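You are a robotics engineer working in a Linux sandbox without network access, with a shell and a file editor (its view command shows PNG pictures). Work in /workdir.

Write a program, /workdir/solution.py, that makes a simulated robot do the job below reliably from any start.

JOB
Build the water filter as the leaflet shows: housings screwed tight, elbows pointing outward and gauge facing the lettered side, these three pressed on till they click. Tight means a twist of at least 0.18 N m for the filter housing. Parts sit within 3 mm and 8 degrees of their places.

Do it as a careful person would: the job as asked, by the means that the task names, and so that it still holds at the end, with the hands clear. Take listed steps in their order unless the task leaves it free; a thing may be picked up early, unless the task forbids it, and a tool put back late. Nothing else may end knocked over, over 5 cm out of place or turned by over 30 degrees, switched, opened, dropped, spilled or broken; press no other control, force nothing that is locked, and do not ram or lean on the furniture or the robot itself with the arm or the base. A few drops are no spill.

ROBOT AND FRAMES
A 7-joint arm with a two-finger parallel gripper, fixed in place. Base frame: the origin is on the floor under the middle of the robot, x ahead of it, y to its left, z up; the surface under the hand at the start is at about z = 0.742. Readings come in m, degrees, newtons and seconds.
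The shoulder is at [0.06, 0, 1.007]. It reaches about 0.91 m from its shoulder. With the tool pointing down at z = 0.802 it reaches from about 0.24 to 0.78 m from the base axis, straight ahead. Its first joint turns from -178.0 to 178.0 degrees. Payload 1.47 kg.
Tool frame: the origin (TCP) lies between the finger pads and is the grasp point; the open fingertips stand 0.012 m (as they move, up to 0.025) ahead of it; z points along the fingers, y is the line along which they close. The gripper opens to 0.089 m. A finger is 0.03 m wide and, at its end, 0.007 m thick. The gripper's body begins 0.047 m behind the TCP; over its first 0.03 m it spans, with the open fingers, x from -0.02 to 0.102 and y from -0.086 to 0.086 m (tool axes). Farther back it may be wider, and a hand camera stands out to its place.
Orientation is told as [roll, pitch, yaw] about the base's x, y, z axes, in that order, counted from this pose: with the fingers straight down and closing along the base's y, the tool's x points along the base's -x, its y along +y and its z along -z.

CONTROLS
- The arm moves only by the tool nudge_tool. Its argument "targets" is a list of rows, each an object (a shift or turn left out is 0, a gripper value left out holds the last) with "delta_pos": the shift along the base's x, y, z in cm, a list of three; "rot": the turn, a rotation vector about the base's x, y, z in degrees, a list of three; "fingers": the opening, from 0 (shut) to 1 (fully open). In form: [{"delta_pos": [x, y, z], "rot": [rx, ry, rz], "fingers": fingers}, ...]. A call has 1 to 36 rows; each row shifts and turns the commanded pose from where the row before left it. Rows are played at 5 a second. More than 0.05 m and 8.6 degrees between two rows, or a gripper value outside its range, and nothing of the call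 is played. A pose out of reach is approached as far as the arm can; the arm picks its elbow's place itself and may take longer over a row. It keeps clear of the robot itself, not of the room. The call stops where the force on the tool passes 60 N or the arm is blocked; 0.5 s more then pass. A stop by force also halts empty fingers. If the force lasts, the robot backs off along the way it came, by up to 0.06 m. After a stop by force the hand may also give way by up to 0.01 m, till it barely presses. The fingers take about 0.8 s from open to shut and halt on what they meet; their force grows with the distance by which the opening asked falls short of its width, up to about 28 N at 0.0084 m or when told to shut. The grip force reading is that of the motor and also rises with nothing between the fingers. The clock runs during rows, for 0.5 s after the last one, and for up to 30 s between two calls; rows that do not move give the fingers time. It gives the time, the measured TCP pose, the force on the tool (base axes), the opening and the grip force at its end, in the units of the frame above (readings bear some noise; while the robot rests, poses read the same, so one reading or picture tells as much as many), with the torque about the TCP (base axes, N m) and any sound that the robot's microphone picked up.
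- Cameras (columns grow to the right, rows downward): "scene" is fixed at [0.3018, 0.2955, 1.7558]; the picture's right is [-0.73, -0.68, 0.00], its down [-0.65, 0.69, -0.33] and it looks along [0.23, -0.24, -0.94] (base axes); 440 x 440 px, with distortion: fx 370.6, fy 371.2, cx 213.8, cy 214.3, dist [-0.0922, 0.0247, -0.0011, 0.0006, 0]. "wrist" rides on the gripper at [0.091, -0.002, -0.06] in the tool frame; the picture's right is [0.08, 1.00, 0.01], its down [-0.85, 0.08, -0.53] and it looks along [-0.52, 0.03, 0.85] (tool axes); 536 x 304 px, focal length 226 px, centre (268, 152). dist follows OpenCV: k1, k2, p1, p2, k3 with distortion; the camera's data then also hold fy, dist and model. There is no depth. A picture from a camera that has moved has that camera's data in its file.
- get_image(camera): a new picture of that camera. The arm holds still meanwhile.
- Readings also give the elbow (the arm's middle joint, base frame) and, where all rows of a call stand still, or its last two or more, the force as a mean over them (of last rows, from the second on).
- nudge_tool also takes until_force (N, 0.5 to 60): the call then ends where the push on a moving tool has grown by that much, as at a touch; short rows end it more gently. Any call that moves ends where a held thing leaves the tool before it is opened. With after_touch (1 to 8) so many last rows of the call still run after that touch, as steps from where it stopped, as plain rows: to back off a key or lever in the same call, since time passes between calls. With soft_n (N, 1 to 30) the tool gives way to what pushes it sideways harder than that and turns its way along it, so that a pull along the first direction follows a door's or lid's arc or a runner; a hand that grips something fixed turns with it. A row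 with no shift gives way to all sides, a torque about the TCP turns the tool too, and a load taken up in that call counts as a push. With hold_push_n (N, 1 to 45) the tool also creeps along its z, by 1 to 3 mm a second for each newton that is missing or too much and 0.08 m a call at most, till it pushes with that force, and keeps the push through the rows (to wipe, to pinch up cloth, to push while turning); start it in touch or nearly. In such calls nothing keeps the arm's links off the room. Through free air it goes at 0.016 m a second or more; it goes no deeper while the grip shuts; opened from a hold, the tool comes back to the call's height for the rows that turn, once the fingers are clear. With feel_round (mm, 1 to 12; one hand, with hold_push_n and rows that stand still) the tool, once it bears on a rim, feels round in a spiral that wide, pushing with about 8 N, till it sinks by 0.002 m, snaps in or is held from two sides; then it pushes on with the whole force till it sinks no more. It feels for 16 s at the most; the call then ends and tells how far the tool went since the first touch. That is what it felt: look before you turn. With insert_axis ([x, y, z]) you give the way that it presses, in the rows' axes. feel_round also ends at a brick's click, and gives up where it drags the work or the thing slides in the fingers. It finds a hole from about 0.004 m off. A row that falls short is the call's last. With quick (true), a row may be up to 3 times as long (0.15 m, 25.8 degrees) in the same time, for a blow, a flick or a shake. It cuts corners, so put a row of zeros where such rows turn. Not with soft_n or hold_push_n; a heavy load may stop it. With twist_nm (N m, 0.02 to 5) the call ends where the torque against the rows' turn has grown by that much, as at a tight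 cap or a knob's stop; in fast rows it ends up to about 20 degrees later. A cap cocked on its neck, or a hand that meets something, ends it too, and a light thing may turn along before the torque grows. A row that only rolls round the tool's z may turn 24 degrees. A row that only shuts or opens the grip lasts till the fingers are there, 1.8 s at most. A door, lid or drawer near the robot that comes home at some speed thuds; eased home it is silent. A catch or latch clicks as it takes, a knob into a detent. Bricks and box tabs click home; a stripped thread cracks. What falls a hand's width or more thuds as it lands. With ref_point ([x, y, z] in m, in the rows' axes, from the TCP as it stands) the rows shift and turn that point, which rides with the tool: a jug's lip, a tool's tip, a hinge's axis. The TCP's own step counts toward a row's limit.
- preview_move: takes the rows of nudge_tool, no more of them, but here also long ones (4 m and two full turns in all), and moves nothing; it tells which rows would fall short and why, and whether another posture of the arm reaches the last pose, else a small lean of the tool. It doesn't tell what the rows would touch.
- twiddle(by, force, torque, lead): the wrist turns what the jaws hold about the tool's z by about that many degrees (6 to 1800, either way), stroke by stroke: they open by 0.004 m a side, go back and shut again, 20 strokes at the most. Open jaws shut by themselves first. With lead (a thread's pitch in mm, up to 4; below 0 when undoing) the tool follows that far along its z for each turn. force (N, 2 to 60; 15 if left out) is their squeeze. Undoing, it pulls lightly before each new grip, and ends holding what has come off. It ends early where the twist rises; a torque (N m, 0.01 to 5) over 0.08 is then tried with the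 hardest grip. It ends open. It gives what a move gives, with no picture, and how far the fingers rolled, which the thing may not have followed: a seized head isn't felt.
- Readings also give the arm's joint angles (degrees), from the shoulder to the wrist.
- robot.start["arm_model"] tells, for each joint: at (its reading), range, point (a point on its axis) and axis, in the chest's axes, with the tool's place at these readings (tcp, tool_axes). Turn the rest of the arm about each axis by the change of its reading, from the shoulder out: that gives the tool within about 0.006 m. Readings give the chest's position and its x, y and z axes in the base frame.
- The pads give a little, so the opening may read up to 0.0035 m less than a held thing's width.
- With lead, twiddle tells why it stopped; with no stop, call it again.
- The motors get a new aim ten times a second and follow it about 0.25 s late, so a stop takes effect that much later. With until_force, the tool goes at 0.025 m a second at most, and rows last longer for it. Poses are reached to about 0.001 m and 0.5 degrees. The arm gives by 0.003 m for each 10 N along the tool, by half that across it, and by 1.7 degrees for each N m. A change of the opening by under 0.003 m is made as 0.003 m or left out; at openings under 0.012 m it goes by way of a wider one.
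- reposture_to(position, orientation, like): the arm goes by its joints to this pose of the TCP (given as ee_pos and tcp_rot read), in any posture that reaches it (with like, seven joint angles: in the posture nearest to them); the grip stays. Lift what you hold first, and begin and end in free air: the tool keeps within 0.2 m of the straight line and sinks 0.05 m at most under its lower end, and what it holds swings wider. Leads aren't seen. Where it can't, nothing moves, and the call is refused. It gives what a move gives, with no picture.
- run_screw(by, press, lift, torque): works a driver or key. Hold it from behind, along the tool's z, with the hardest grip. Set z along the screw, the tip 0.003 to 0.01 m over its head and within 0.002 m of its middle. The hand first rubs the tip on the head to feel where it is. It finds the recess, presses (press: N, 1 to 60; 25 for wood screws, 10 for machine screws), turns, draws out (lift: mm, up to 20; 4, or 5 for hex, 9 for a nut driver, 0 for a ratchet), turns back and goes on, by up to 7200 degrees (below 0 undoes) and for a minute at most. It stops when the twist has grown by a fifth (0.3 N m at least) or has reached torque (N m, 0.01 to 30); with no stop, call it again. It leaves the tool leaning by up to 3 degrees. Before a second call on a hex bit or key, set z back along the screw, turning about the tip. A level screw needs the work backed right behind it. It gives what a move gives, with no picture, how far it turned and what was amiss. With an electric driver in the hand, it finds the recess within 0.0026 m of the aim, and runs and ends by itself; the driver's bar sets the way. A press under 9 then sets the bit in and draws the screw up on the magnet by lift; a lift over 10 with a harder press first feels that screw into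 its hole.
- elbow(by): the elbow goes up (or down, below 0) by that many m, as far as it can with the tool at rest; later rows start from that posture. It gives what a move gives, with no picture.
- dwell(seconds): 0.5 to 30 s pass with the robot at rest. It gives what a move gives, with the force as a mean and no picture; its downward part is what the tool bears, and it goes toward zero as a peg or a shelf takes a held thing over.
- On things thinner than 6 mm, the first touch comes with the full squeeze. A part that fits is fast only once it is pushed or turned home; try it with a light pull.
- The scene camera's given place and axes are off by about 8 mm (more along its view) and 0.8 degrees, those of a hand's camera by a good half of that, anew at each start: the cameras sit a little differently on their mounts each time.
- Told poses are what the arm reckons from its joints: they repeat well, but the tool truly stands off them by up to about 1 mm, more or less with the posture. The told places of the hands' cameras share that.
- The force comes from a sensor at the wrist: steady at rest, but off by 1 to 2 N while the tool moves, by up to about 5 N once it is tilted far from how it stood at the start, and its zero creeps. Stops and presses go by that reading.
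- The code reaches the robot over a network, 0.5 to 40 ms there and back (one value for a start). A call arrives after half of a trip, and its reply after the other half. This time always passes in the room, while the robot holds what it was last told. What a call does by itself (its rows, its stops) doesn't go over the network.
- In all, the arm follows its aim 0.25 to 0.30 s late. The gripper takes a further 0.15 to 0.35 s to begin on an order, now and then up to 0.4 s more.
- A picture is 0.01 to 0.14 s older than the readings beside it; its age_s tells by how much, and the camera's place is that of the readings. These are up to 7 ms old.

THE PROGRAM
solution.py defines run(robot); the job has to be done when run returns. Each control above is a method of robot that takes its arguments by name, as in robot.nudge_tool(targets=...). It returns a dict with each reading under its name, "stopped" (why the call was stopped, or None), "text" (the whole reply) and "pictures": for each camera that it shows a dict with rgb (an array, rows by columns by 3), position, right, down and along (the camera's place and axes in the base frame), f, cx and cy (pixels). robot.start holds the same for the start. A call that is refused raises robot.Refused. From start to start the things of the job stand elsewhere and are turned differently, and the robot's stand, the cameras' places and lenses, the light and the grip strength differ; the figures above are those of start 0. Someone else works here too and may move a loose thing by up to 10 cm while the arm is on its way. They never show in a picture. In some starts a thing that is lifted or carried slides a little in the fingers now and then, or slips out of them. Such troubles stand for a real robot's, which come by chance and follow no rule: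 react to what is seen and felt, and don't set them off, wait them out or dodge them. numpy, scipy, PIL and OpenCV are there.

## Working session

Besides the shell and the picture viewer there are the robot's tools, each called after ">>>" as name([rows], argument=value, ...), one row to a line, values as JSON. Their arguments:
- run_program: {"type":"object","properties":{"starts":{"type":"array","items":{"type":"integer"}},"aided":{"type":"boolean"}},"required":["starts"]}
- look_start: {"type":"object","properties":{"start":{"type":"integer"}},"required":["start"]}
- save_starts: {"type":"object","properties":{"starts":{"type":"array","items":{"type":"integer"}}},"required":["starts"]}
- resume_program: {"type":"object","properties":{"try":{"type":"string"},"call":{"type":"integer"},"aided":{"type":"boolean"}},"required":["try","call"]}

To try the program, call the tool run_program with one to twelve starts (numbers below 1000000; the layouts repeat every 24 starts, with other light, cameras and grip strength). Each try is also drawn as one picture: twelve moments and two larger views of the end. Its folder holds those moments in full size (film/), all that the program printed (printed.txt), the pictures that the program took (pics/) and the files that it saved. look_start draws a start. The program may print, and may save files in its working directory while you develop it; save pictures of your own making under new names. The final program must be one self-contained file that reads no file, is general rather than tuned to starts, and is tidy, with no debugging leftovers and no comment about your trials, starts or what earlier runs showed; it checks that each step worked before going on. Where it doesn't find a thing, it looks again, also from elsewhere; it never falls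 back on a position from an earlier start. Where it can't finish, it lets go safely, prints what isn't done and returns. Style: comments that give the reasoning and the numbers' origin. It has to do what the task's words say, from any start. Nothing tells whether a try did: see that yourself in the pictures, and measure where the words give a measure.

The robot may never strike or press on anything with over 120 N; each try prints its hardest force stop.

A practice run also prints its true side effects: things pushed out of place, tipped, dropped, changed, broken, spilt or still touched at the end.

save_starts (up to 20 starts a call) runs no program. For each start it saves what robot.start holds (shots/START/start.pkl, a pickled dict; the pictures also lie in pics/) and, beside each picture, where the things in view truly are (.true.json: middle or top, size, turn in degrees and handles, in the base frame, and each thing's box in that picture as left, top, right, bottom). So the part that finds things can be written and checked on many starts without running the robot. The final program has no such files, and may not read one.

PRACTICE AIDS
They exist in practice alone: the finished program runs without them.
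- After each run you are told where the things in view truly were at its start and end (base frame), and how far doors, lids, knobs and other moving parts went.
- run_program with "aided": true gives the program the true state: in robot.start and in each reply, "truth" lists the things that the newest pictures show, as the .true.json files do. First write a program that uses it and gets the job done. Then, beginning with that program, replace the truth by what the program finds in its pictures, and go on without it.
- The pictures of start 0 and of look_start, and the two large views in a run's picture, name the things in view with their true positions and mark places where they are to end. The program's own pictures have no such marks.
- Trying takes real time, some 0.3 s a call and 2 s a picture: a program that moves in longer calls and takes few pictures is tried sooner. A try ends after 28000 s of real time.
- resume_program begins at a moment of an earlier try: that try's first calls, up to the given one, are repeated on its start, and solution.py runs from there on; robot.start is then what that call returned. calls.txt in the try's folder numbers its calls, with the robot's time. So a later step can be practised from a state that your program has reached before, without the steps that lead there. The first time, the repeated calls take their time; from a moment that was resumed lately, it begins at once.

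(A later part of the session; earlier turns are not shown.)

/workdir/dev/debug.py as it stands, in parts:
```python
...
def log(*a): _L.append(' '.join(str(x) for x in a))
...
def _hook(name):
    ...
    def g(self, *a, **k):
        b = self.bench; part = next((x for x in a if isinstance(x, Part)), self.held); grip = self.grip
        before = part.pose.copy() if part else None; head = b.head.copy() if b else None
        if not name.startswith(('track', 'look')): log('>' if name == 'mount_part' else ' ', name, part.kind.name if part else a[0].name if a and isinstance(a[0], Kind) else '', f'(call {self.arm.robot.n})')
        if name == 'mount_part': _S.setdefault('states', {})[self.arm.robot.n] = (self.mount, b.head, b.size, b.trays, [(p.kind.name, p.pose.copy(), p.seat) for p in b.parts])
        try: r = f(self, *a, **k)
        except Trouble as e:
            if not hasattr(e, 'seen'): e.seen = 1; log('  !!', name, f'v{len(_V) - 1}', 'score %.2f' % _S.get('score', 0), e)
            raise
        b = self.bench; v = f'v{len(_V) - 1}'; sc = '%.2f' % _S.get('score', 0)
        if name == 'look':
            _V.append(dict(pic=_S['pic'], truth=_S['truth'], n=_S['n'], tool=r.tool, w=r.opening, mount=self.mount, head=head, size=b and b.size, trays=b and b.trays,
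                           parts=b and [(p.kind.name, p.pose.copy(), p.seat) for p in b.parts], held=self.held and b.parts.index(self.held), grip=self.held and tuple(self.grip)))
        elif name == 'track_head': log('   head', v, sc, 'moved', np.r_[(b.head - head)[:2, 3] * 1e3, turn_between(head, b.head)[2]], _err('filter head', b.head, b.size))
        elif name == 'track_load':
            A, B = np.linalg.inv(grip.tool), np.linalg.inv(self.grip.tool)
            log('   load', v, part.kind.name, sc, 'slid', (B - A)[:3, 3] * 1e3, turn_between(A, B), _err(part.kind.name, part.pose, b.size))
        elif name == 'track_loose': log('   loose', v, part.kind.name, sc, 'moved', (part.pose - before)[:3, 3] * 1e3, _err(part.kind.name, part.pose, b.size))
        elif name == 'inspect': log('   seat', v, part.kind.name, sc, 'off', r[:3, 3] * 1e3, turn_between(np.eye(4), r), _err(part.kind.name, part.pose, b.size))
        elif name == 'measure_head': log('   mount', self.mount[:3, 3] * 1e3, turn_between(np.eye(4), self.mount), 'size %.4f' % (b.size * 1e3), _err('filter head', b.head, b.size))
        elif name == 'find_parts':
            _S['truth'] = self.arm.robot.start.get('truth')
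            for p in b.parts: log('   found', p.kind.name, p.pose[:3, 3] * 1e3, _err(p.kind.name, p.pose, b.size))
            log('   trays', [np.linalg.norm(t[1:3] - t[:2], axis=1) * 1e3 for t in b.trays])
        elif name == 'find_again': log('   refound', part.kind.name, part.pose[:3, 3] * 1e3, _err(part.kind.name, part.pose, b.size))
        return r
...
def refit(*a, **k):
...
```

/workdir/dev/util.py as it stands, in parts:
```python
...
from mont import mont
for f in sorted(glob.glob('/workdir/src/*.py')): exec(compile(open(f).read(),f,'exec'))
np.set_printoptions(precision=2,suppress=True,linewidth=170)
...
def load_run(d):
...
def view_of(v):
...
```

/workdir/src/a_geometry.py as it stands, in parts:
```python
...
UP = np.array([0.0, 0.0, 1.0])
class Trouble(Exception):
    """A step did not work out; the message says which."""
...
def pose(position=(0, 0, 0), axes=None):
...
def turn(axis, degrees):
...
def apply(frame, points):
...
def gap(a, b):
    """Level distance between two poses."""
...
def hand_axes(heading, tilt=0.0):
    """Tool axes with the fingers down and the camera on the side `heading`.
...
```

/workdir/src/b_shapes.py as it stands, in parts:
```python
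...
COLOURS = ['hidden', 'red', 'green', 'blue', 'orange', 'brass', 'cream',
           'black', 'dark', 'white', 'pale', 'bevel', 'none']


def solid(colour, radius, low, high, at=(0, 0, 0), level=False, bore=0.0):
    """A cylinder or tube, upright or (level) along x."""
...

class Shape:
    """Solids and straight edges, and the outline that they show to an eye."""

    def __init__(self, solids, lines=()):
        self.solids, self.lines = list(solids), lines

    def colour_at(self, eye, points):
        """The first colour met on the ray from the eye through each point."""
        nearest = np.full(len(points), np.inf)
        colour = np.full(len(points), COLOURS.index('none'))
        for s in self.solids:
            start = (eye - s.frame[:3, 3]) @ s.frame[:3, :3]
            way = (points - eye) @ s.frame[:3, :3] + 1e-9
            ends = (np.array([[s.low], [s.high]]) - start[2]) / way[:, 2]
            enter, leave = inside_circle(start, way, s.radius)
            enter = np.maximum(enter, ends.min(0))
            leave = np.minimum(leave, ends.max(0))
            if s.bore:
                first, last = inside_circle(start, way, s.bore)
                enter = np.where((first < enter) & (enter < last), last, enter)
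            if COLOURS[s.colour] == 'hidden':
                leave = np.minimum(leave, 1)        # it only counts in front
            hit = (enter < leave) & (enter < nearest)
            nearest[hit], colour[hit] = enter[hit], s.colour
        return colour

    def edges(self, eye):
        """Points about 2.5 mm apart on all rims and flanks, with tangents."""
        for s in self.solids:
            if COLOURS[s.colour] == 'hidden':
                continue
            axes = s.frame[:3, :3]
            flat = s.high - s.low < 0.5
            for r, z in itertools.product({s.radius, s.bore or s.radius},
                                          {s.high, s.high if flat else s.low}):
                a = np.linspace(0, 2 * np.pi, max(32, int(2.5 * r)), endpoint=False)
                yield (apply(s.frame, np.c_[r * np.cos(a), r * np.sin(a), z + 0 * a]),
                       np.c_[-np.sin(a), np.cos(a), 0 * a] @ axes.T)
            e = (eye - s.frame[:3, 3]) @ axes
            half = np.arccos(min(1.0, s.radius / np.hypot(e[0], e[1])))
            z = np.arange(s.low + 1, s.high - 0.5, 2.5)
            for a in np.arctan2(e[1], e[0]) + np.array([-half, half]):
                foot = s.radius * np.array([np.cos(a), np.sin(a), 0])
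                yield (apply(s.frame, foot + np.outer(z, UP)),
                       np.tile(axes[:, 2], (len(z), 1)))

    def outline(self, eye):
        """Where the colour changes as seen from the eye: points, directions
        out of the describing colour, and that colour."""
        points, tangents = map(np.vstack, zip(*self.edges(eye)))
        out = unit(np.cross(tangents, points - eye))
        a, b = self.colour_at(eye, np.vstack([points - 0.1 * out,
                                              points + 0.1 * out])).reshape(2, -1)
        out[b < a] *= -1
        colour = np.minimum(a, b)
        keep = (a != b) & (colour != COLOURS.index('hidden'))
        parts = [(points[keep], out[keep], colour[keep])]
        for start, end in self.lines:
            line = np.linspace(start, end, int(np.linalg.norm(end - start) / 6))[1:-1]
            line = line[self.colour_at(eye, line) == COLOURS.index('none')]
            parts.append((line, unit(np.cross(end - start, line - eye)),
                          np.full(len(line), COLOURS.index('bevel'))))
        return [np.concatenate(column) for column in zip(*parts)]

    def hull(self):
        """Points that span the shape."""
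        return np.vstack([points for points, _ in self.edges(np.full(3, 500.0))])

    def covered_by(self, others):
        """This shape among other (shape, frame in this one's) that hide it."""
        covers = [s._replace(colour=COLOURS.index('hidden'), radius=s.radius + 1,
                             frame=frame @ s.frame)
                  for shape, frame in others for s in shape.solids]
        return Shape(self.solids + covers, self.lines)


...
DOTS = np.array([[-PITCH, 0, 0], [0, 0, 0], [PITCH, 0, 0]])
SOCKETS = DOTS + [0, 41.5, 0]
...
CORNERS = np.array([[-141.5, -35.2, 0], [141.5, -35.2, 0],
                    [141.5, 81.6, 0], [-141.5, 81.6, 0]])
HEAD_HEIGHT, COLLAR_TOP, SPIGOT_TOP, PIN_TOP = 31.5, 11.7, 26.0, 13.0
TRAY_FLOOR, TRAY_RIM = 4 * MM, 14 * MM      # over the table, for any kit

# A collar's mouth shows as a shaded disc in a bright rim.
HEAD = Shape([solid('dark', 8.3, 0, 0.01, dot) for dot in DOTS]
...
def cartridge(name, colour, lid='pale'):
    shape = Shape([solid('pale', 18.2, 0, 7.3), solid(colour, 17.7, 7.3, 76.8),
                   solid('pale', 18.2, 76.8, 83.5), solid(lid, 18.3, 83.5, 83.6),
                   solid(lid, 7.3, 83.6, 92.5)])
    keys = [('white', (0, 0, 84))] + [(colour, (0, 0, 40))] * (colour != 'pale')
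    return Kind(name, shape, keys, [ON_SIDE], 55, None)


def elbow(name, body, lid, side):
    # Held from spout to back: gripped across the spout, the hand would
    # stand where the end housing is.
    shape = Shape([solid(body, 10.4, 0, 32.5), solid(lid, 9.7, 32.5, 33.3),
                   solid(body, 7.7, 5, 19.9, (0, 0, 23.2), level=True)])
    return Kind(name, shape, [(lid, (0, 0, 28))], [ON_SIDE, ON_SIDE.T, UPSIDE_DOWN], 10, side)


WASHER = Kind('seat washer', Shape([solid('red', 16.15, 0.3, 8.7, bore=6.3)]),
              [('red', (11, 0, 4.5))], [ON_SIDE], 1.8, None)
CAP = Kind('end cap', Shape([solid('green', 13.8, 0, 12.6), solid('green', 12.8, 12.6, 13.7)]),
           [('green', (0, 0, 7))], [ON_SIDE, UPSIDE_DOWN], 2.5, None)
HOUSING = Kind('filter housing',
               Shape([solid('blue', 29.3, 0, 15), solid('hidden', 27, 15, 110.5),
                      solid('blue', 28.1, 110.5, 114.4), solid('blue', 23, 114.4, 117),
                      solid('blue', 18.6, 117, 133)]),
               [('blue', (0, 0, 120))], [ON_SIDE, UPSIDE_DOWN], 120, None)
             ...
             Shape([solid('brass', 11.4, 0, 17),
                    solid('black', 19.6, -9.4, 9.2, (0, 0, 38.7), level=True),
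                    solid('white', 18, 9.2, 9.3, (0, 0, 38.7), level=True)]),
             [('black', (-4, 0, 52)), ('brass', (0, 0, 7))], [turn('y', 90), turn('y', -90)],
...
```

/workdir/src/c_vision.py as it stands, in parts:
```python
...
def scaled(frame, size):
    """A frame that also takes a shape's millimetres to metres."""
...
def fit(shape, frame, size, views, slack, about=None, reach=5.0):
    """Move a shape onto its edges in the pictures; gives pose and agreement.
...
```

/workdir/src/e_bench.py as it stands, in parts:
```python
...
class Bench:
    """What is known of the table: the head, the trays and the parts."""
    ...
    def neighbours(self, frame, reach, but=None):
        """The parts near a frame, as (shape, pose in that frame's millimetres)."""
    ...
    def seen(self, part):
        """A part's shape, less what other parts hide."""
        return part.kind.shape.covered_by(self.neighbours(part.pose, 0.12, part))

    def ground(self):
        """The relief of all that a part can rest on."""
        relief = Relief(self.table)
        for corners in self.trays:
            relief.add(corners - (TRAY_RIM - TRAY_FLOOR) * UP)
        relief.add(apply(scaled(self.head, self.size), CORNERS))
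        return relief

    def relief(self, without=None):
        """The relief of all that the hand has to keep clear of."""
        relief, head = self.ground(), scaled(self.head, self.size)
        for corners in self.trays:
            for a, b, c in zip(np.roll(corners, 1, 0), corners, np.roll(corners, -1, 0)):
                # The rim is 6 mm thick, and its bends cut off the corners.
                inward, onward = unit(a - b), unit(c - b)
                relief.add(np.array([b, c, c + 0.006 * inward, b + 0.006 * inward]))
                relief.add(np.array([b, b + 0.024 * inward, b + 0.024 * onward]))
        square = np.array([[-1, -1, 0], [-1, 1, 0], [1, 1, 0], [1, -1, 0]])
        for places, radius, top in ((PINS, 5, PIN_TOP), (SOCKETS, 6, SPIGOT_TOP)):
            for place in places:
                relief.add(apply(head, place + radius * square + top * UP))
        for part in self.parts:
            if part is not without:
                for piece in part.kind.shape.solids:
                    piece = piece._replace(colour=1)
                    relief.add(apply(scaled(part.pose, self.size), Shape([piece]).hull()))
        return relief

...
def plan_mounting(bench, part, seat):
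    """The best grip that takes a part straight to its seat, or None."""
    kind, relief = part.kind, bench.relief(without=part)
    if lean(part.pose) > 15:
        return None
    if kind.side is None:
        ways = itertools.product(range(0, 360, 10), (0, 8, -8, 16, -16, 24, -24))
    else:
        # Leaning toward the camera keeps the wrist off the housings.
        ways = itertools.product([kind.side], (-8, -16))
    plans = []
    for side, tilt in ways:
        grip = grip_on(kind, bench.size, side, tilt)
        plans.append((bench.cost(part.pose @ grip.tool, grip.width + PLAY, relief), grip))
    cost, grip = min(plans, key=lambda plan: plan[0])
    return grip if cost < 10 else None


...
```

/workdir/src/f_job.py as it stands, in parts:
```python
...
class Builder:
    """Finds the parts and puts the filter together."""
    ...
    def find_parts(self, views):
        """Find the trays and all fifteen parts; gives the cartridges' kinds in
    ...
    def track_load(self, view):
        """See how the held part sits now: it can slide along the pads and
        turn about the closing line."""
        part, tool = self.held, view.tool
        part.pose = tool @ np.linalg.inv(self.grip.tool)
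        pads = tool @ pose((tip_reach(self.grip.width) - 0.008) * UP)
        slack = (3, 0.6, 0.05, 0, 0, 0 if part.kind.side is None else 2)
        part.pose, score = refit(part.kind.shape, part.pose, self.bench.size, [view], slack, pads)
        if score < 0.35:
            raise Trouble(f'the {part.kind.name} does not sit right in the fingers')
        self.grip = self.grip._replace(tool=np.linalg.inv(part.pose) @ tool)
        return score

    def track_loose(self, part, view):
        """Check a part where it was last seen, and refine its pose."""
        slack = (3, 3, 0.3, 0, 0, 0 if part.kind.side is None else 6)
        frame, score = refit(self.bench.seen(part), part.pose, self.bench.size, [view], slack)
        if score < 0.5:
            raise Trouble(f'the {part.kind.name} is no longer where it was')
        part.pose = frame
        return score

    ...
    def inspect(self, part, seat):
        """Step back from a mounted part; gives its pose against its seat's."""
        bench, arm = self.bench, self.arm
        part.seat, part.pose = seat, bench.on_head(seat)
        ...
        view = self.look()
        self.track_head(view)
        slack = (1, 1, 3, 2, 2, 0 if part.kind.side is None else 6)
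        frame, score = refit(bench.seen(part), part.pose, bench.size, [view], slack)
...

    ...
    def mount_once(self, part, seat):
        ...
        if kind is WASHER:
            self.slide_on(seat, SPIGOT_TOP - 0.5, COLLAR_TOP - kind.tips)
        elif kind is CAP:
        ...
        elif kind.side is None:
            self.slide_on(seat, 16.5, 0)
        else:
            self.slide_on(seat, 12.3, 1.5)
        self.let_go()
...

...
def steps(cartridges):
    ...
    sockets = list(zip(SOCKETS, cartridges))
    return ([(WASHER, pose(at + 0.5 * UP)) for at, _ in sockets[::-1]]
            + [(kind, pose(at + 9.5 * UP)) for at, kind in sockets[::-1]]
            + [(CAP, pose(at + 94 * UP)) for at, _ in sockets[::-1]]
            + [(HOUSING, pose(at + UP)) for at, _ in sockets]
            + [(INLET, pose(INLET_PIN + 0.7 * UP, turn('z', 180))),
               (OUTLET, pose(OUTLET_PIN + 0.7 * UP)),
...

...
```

View /workdir/tmp/m.png

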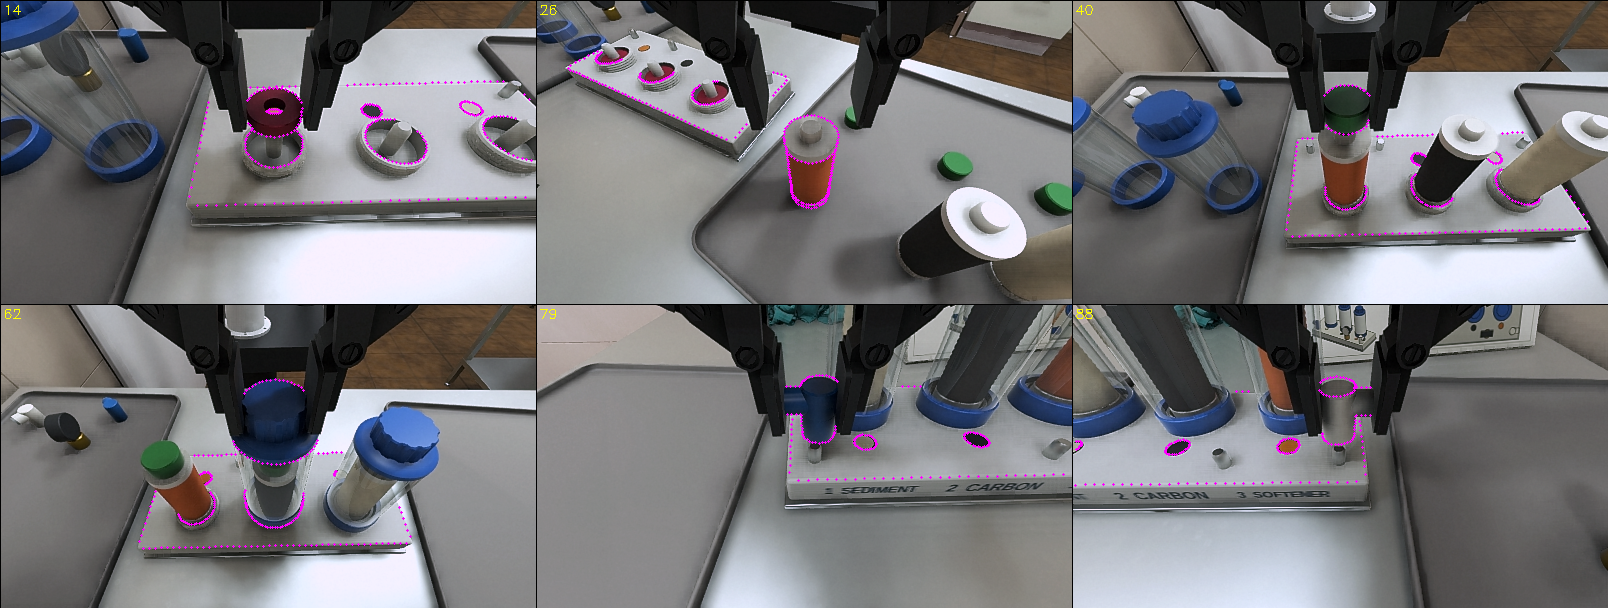

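```bash
cd /workdir && python - <<'E'
import re
def sub(f,a,b,n=1):
    s=open(f).read(); assert s.count(a)>=1,(f,a); open(f,'w').write(s.replace(a,b) if n==0 else s.replace(a,b,n))
f='src/b_shapes.py'
s=open(f).read()
a=s.index('    def edges(self, eye):'); b=s.index('    def outline(self, eye):')
s=s[:a]+s[b:]
s=s.replace('''class Shape:
''','''def contours(s, eye):
    """Points about 2.5 mm apart on a solid's rims and flanks, with tangents."""
    axes = s.frame[:3, :3]
    flat = s.high - s.low < 0.5
    for r, z in itertools.product({s.radius, s.bore or s.radius},
                                  {s.high, s.high if flat else s.low}):
        a = np.linspace(0, 2 * np.pi, max(32, int(2.5 * r)), endpoint=False)
        yield (apply(s.frame, np.c_[r * np.cos(a), r * np.sin(a), z + 0 * a]),
               np.c_[-np.sin(a), np.cos(a), 0 * a] @ axes.T)
    e = (eye - s.frame[:3, 3]) @ axes
    half = np.arccos(min(1.0, s.radius / np.hypot(e[0], e[1])))
    z = np.arange(s.low + 1, s.high - 0.5, 2.5)
    for a in np.arctan2(e[1], e[0]) + np.array([-half, half]):
        foot = s.radius * np.array([np.cos(a), np.sin(a), 0])
        yield apply(s.frame, foot + np.outer(z, UP)), np.tile(axes[:, 2], (len(z), 1))


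class Shape:
''')
s=s.replace('''        points, tangents = map(np.vstack, zip(*self.edges(eye)))
''','''        points, tangents = map(np.vstack, zip(*(
            contour for s in self.solids if s.colour != HIDDEN for contour in contours(s, eye))))
''')
s=s.replace("COLOURS[s.colour] == 'hidden'","s.colour == HIDDEN").replace("COLOURS.index('hidden')","HIDDEN").replace("COLOURS.index('none')","NONE")
s=s.replace("""'pale', 'bevel', 'none']
""","""'pale', 'bevel', 'none']
HIDDEN, NONE = COLOURS.index('hidden'), COLOURS.index('none')
""")
s=s.replace('''    def hull(self):
        """Points that span the shape."""
        return np.vstack([points for points, _ in self.edges(np.full(3, 500.0))])
''','''    @functools.cached_property
    def hull(self):
        """Points that span the shape."""
        return np.vstack([points for s in self.solids
                          for points, _ in contours(s, np.full(3, 500.0))])
''')
s=s.replace('''radius=s.radius + 1,
                             frame=frame @ s.frame)''','''radius=s.radius + 1, bore=max(s.bore - 1, 0),
                             frame=frame @ s.frame)''')
a=s.index('# A collar\'s mouth'); b=s.index('# keys:')
s=s[:a]+'''PEGS = ([solid('hidden', 6.5, 0, SPIGOT_TOP, at) for at in SOCKETS]
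        + [solid('hidden', 5, 0, PIN_TOP, at) for at in PINS])
FITTINGS = Shape(PEGS + [solid('hidden', 23, 0, COLLAR_TOP, at, bore=20.1) for at in SOCKETS])
# A collar's mouth shows as a shaded disc in a bright rim.
HEAD = Shape([solid('dark', 8.3, 0, 0.01, at) for at in DOTS]
             + [solid('dark', 20.1, COLLAR_TOP, COLLAR_TOP + 0.01, at) for at in SOCKETS] + PEGS,
             list(zip(CORNERS, np.roll(CORNERS, -1, 0))))

'''+s[b:]
s=s.replace('''[solid('pale', 18.2, 0, 7.3), solid(colour, 17.7, 7.3, 76.8),
                   solid('pale', 18.2, 76.8, 83.5), solid(lid, 18.3, 83.5, 83.6),
                   solid(lid, 7.3, 83.6, 92.5)]''','''[solid('pale', 18.4, 0, 7), solid(colour, 18, 7, 77.2),
                   solid('pale', 18.4, 77.2, 83.7), solid(lid, 18.5, 83.7, 83.8),
                   solid(lid, 7.4, 83.8, 92.5)]''')
s=s.replace('''[solid(body, 10.4, 0, 32.5), solid(lid, 9.7, 32.5, 33.3),
                   solid(body, 7.7, 5, 19.9, (0, 0, 23.2), level=True)]''','''[solid(body, 10.15, 0, 32.2), solid(lid, 9.55, 32.2, 32.8),
                   solid(body, 7.65, 5, 19.8, (0, 0, 23.5), level=True)]''')
s=s.replace("solid('red', 16.15, 0.3, 8.7, bore=6.3)","solid('red', 16.5, 0.3, 8.5, bore=6.2)")
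s=s.replace("solid('green', 13.8, 0, 12.6), solid('green', 12.8, 12.6, 13.7)","solid('green', 13.75, 0, 12.4), solid('green', 12.8, 12.4, 13.4)")
s=s.replace('''solid('blue', 29.3, 0, 15)''','''solid('blue', 29, 0, 15)''').replace("solid('blue', 28.1, 110.5, 114.4), solid('blue', 23, 114.4, 117)","solid('blue', 28, 110.5, 114.5), solid('blue', 23, 114.5, 117)").replace("18.6, 117, 133","18.4, 117, 132.7")
s=s.replace('''solid('black', 19.6, -9.4, 9.2, (0, 0, 38.7), level=True),
                    solid('white', 18, 9.2, 9.3, (0, 0, 38.7), level=True)''','''solid('black', 19.5, -8.9, 8.9, (0, 0, 38.5), level=True),
                    solid('white', 17.7, 8.9, 9, (0, 0, 38.5), level=True)''')
open(f,'w').write(s)
import glob
for f in glob.glob('src/*.py')+['dev/t8.py','dev/util.py']:
    s=open(f).read(); open(f,'w').write(s.replace('.hull()','.hull'))
f='src/e_bench.py'
sub(f,"                    piece = piece._replace(colour=1)\n","")
sub(f,'''        """A part's shape, less what other parts hide."""
        return part.kind.shape.covered_by(self.neighbours(part.pose, 0.12, part))''','''        """A part's shape, less what the head and other parts hide."""
        head = np.linalg.inv(scaled(part.pose, self.size)) @ scaled(self.head, self.size)
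        return part.kind.shape.covered_by([(FITTINGS, head), *self.neighbours(part.pose, 0.12, part)])''')
sub(f,'''        ways = itertools.product(range(0, 360, 10), (0, 8, -8, 16, -16, 24, -24))''','''        ways = itertools.product(range(0, 360, 10), (0, 8, -8, 16, -16, 24, -24)[:1 if kind is WASHER else 3 if kind is CAP else 7])''')
f='src/f_job.py'
sub(f,'''        slack = (3, 0.6, 0.05, 0, 0, 0 if part.kind.side is None else 2)
        part.pose, score = refit(part.kind.shape, part.pose, self.bench.size, [view], slack, pads)
''','''        shape, size = part.kind.shape, self.bench.size
        stayed = fit(shape, part.pose, size, [view], (1, 0.5, 0, 0, 0, 0), pads, reach=4)
        slid = refit(shape, part.pose, size, [view], (4, 0.5, 4, 0, 5, 0), pads)
        part.pose, score = slid if slid[1] > stayed[1] + 0.12 else stayed
''')
sub(f,"        if score < 0.35:\n            raise Trouble(f'the {part.kind.name} does not sit","        if score < 0.25:\n            raise Trouble(f'the {part.kind.name} does not sit")
sub(f,"        if score < 0.5:\n            raise Trouble(f'the {part.kind.name} is no longer","        if score < 0.42:\n            raise Trouble(f'the {part.kind.name} is no longer")
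sub(f,"slack = (1, 1, 3, 2, 2, 0 if","slack = (2, 2, 0.6, 2, 2, 0 if")
sub(f,"at + 0.5 * UP","at"); sub(f,"9.5 * UP","9 * UP"); sub(f,"94 * UP","93 * UP"); sub(f,"pose(at + UP)","pose(at)"); sub(f," + 0.7 * UP","",0)
sub(f,"SPIGOT_TOP - 0.5","SPIGOT_TOP"); sub(f,"seat, 16.5, 0","seat, 17, 0"); sub(f,"seat, 12.3, 1.5","seat, 13, 1.5")
f='dev/debug.py'
sub(f,'''            return r
        return f
''','''            B = _S.get('builder')
            if B and B.held and r.get('truth'):
                tool = pose(r['ee_pos'], turn('xyz', r['tcp_rot']) @ hand_axes(180)) if 'ee_pos' in r else B.arm.tool
                T = [t for t in r['truth'] if t['name'] == B.held.kind.name]
                if T:
                    t = min(T, key=lambda t: np.linalg.norm(tool[:3, 3] - t['centre'])); c = apply(np.linalg.inv(tool), t['centre']) * 1e3
                    if _S.get('inhand') is not None and np.linalg.norm(c - _S['inhand']) > 2.2: log('   TRUE SLIDE call', s.n, name, c - _S['inhand'], 'tilt', t['tilt'], 'yaw', t['yaw'])
                    _S['inhand'] = c
            else: _S['inhand'] = None
            return r
        return f
''')
sub(f,"        b = self.bench; part = next","        _S['builder'] = self; b = self.bench; part = next")
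sub(f,"sc = '%.2f' % _S.get('score', 0)\n        if name == 'look'","sc = '%.2f' % _S.get('score', 0) + ('/%.2f' % r if name == 'track_load' else '')\n        if name == 'look'")
E
dev/build.sh debug && cat > dev/t9.py <<'E'
# offline: survey's find_parts on recorded overview views
from util import *
for r in sys.argv[1:]:
    V=load_run(r); v=next(v for v in V if v['parts'])
    W=[view_of(dict(x,mount=v['mount'])) for x in V[:5]]
    B=Builder.__new__(Builder); B.bench=Bench(v['head'],v['size']); t=time.time()
    try: print(r,[k.name[:4] for k in B.find_parts(W)],time.time()-t)
    except Trouble as e: print(r,e); continue
    print('  ',[round(1e3*min(gap(p.pose,P) for n,P,s in v['parts'] if n==p.kind.name),1) for p in B.bench.parts])
E
python dev/t9.py 014_start0 014_start3 014_start9
```

```text
014_start0 ['sedi', 'carb', 'soft'] 16.923575162887573
   [np.float64(0.2), np.float64(0.2), np.float64(0.8), np.float64(0.1), np.float64(0.1), np.float64(0.0), np.float64(0.4), np.float64(0.2), np.float64(0.1), np.float64(0.3), np.float64(0.2), np.float64(0.3), np.float64(0.1), np.float64(0.2), np.float64(0.1)]
014_start3 ['sedi', 'carb', 'soft'] 16.209311962127686
   [np.float64(0.2), np.float64(0.4), np.float64(0.4), np.float64(0.1), np.float64(0.1), np.float64(0.0), np.float64(0.3), np.float64(0.4), np.float64(0.4), np.float64(0.1), np.float64(0.1), np.float64(0.3), np.float64(0.2), np.float64(0.3), np.float64(0.1)]
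014_start9 ['sedi', 'carb', 'soft'] 18.560680866241455
   [np.float64(0.3), np.float64(0.4), np.float64(0.4), np.float64(0.0), np.float64(0.0), np.float64(0.0), np.float64(0.8), np.float64(0.3), np.float64(0.6), np.float64(0.5), np.float64(0.4), np.float64(0.3), np.float64(0.2), np.float64(0.2), np.float64(0.4)]
```

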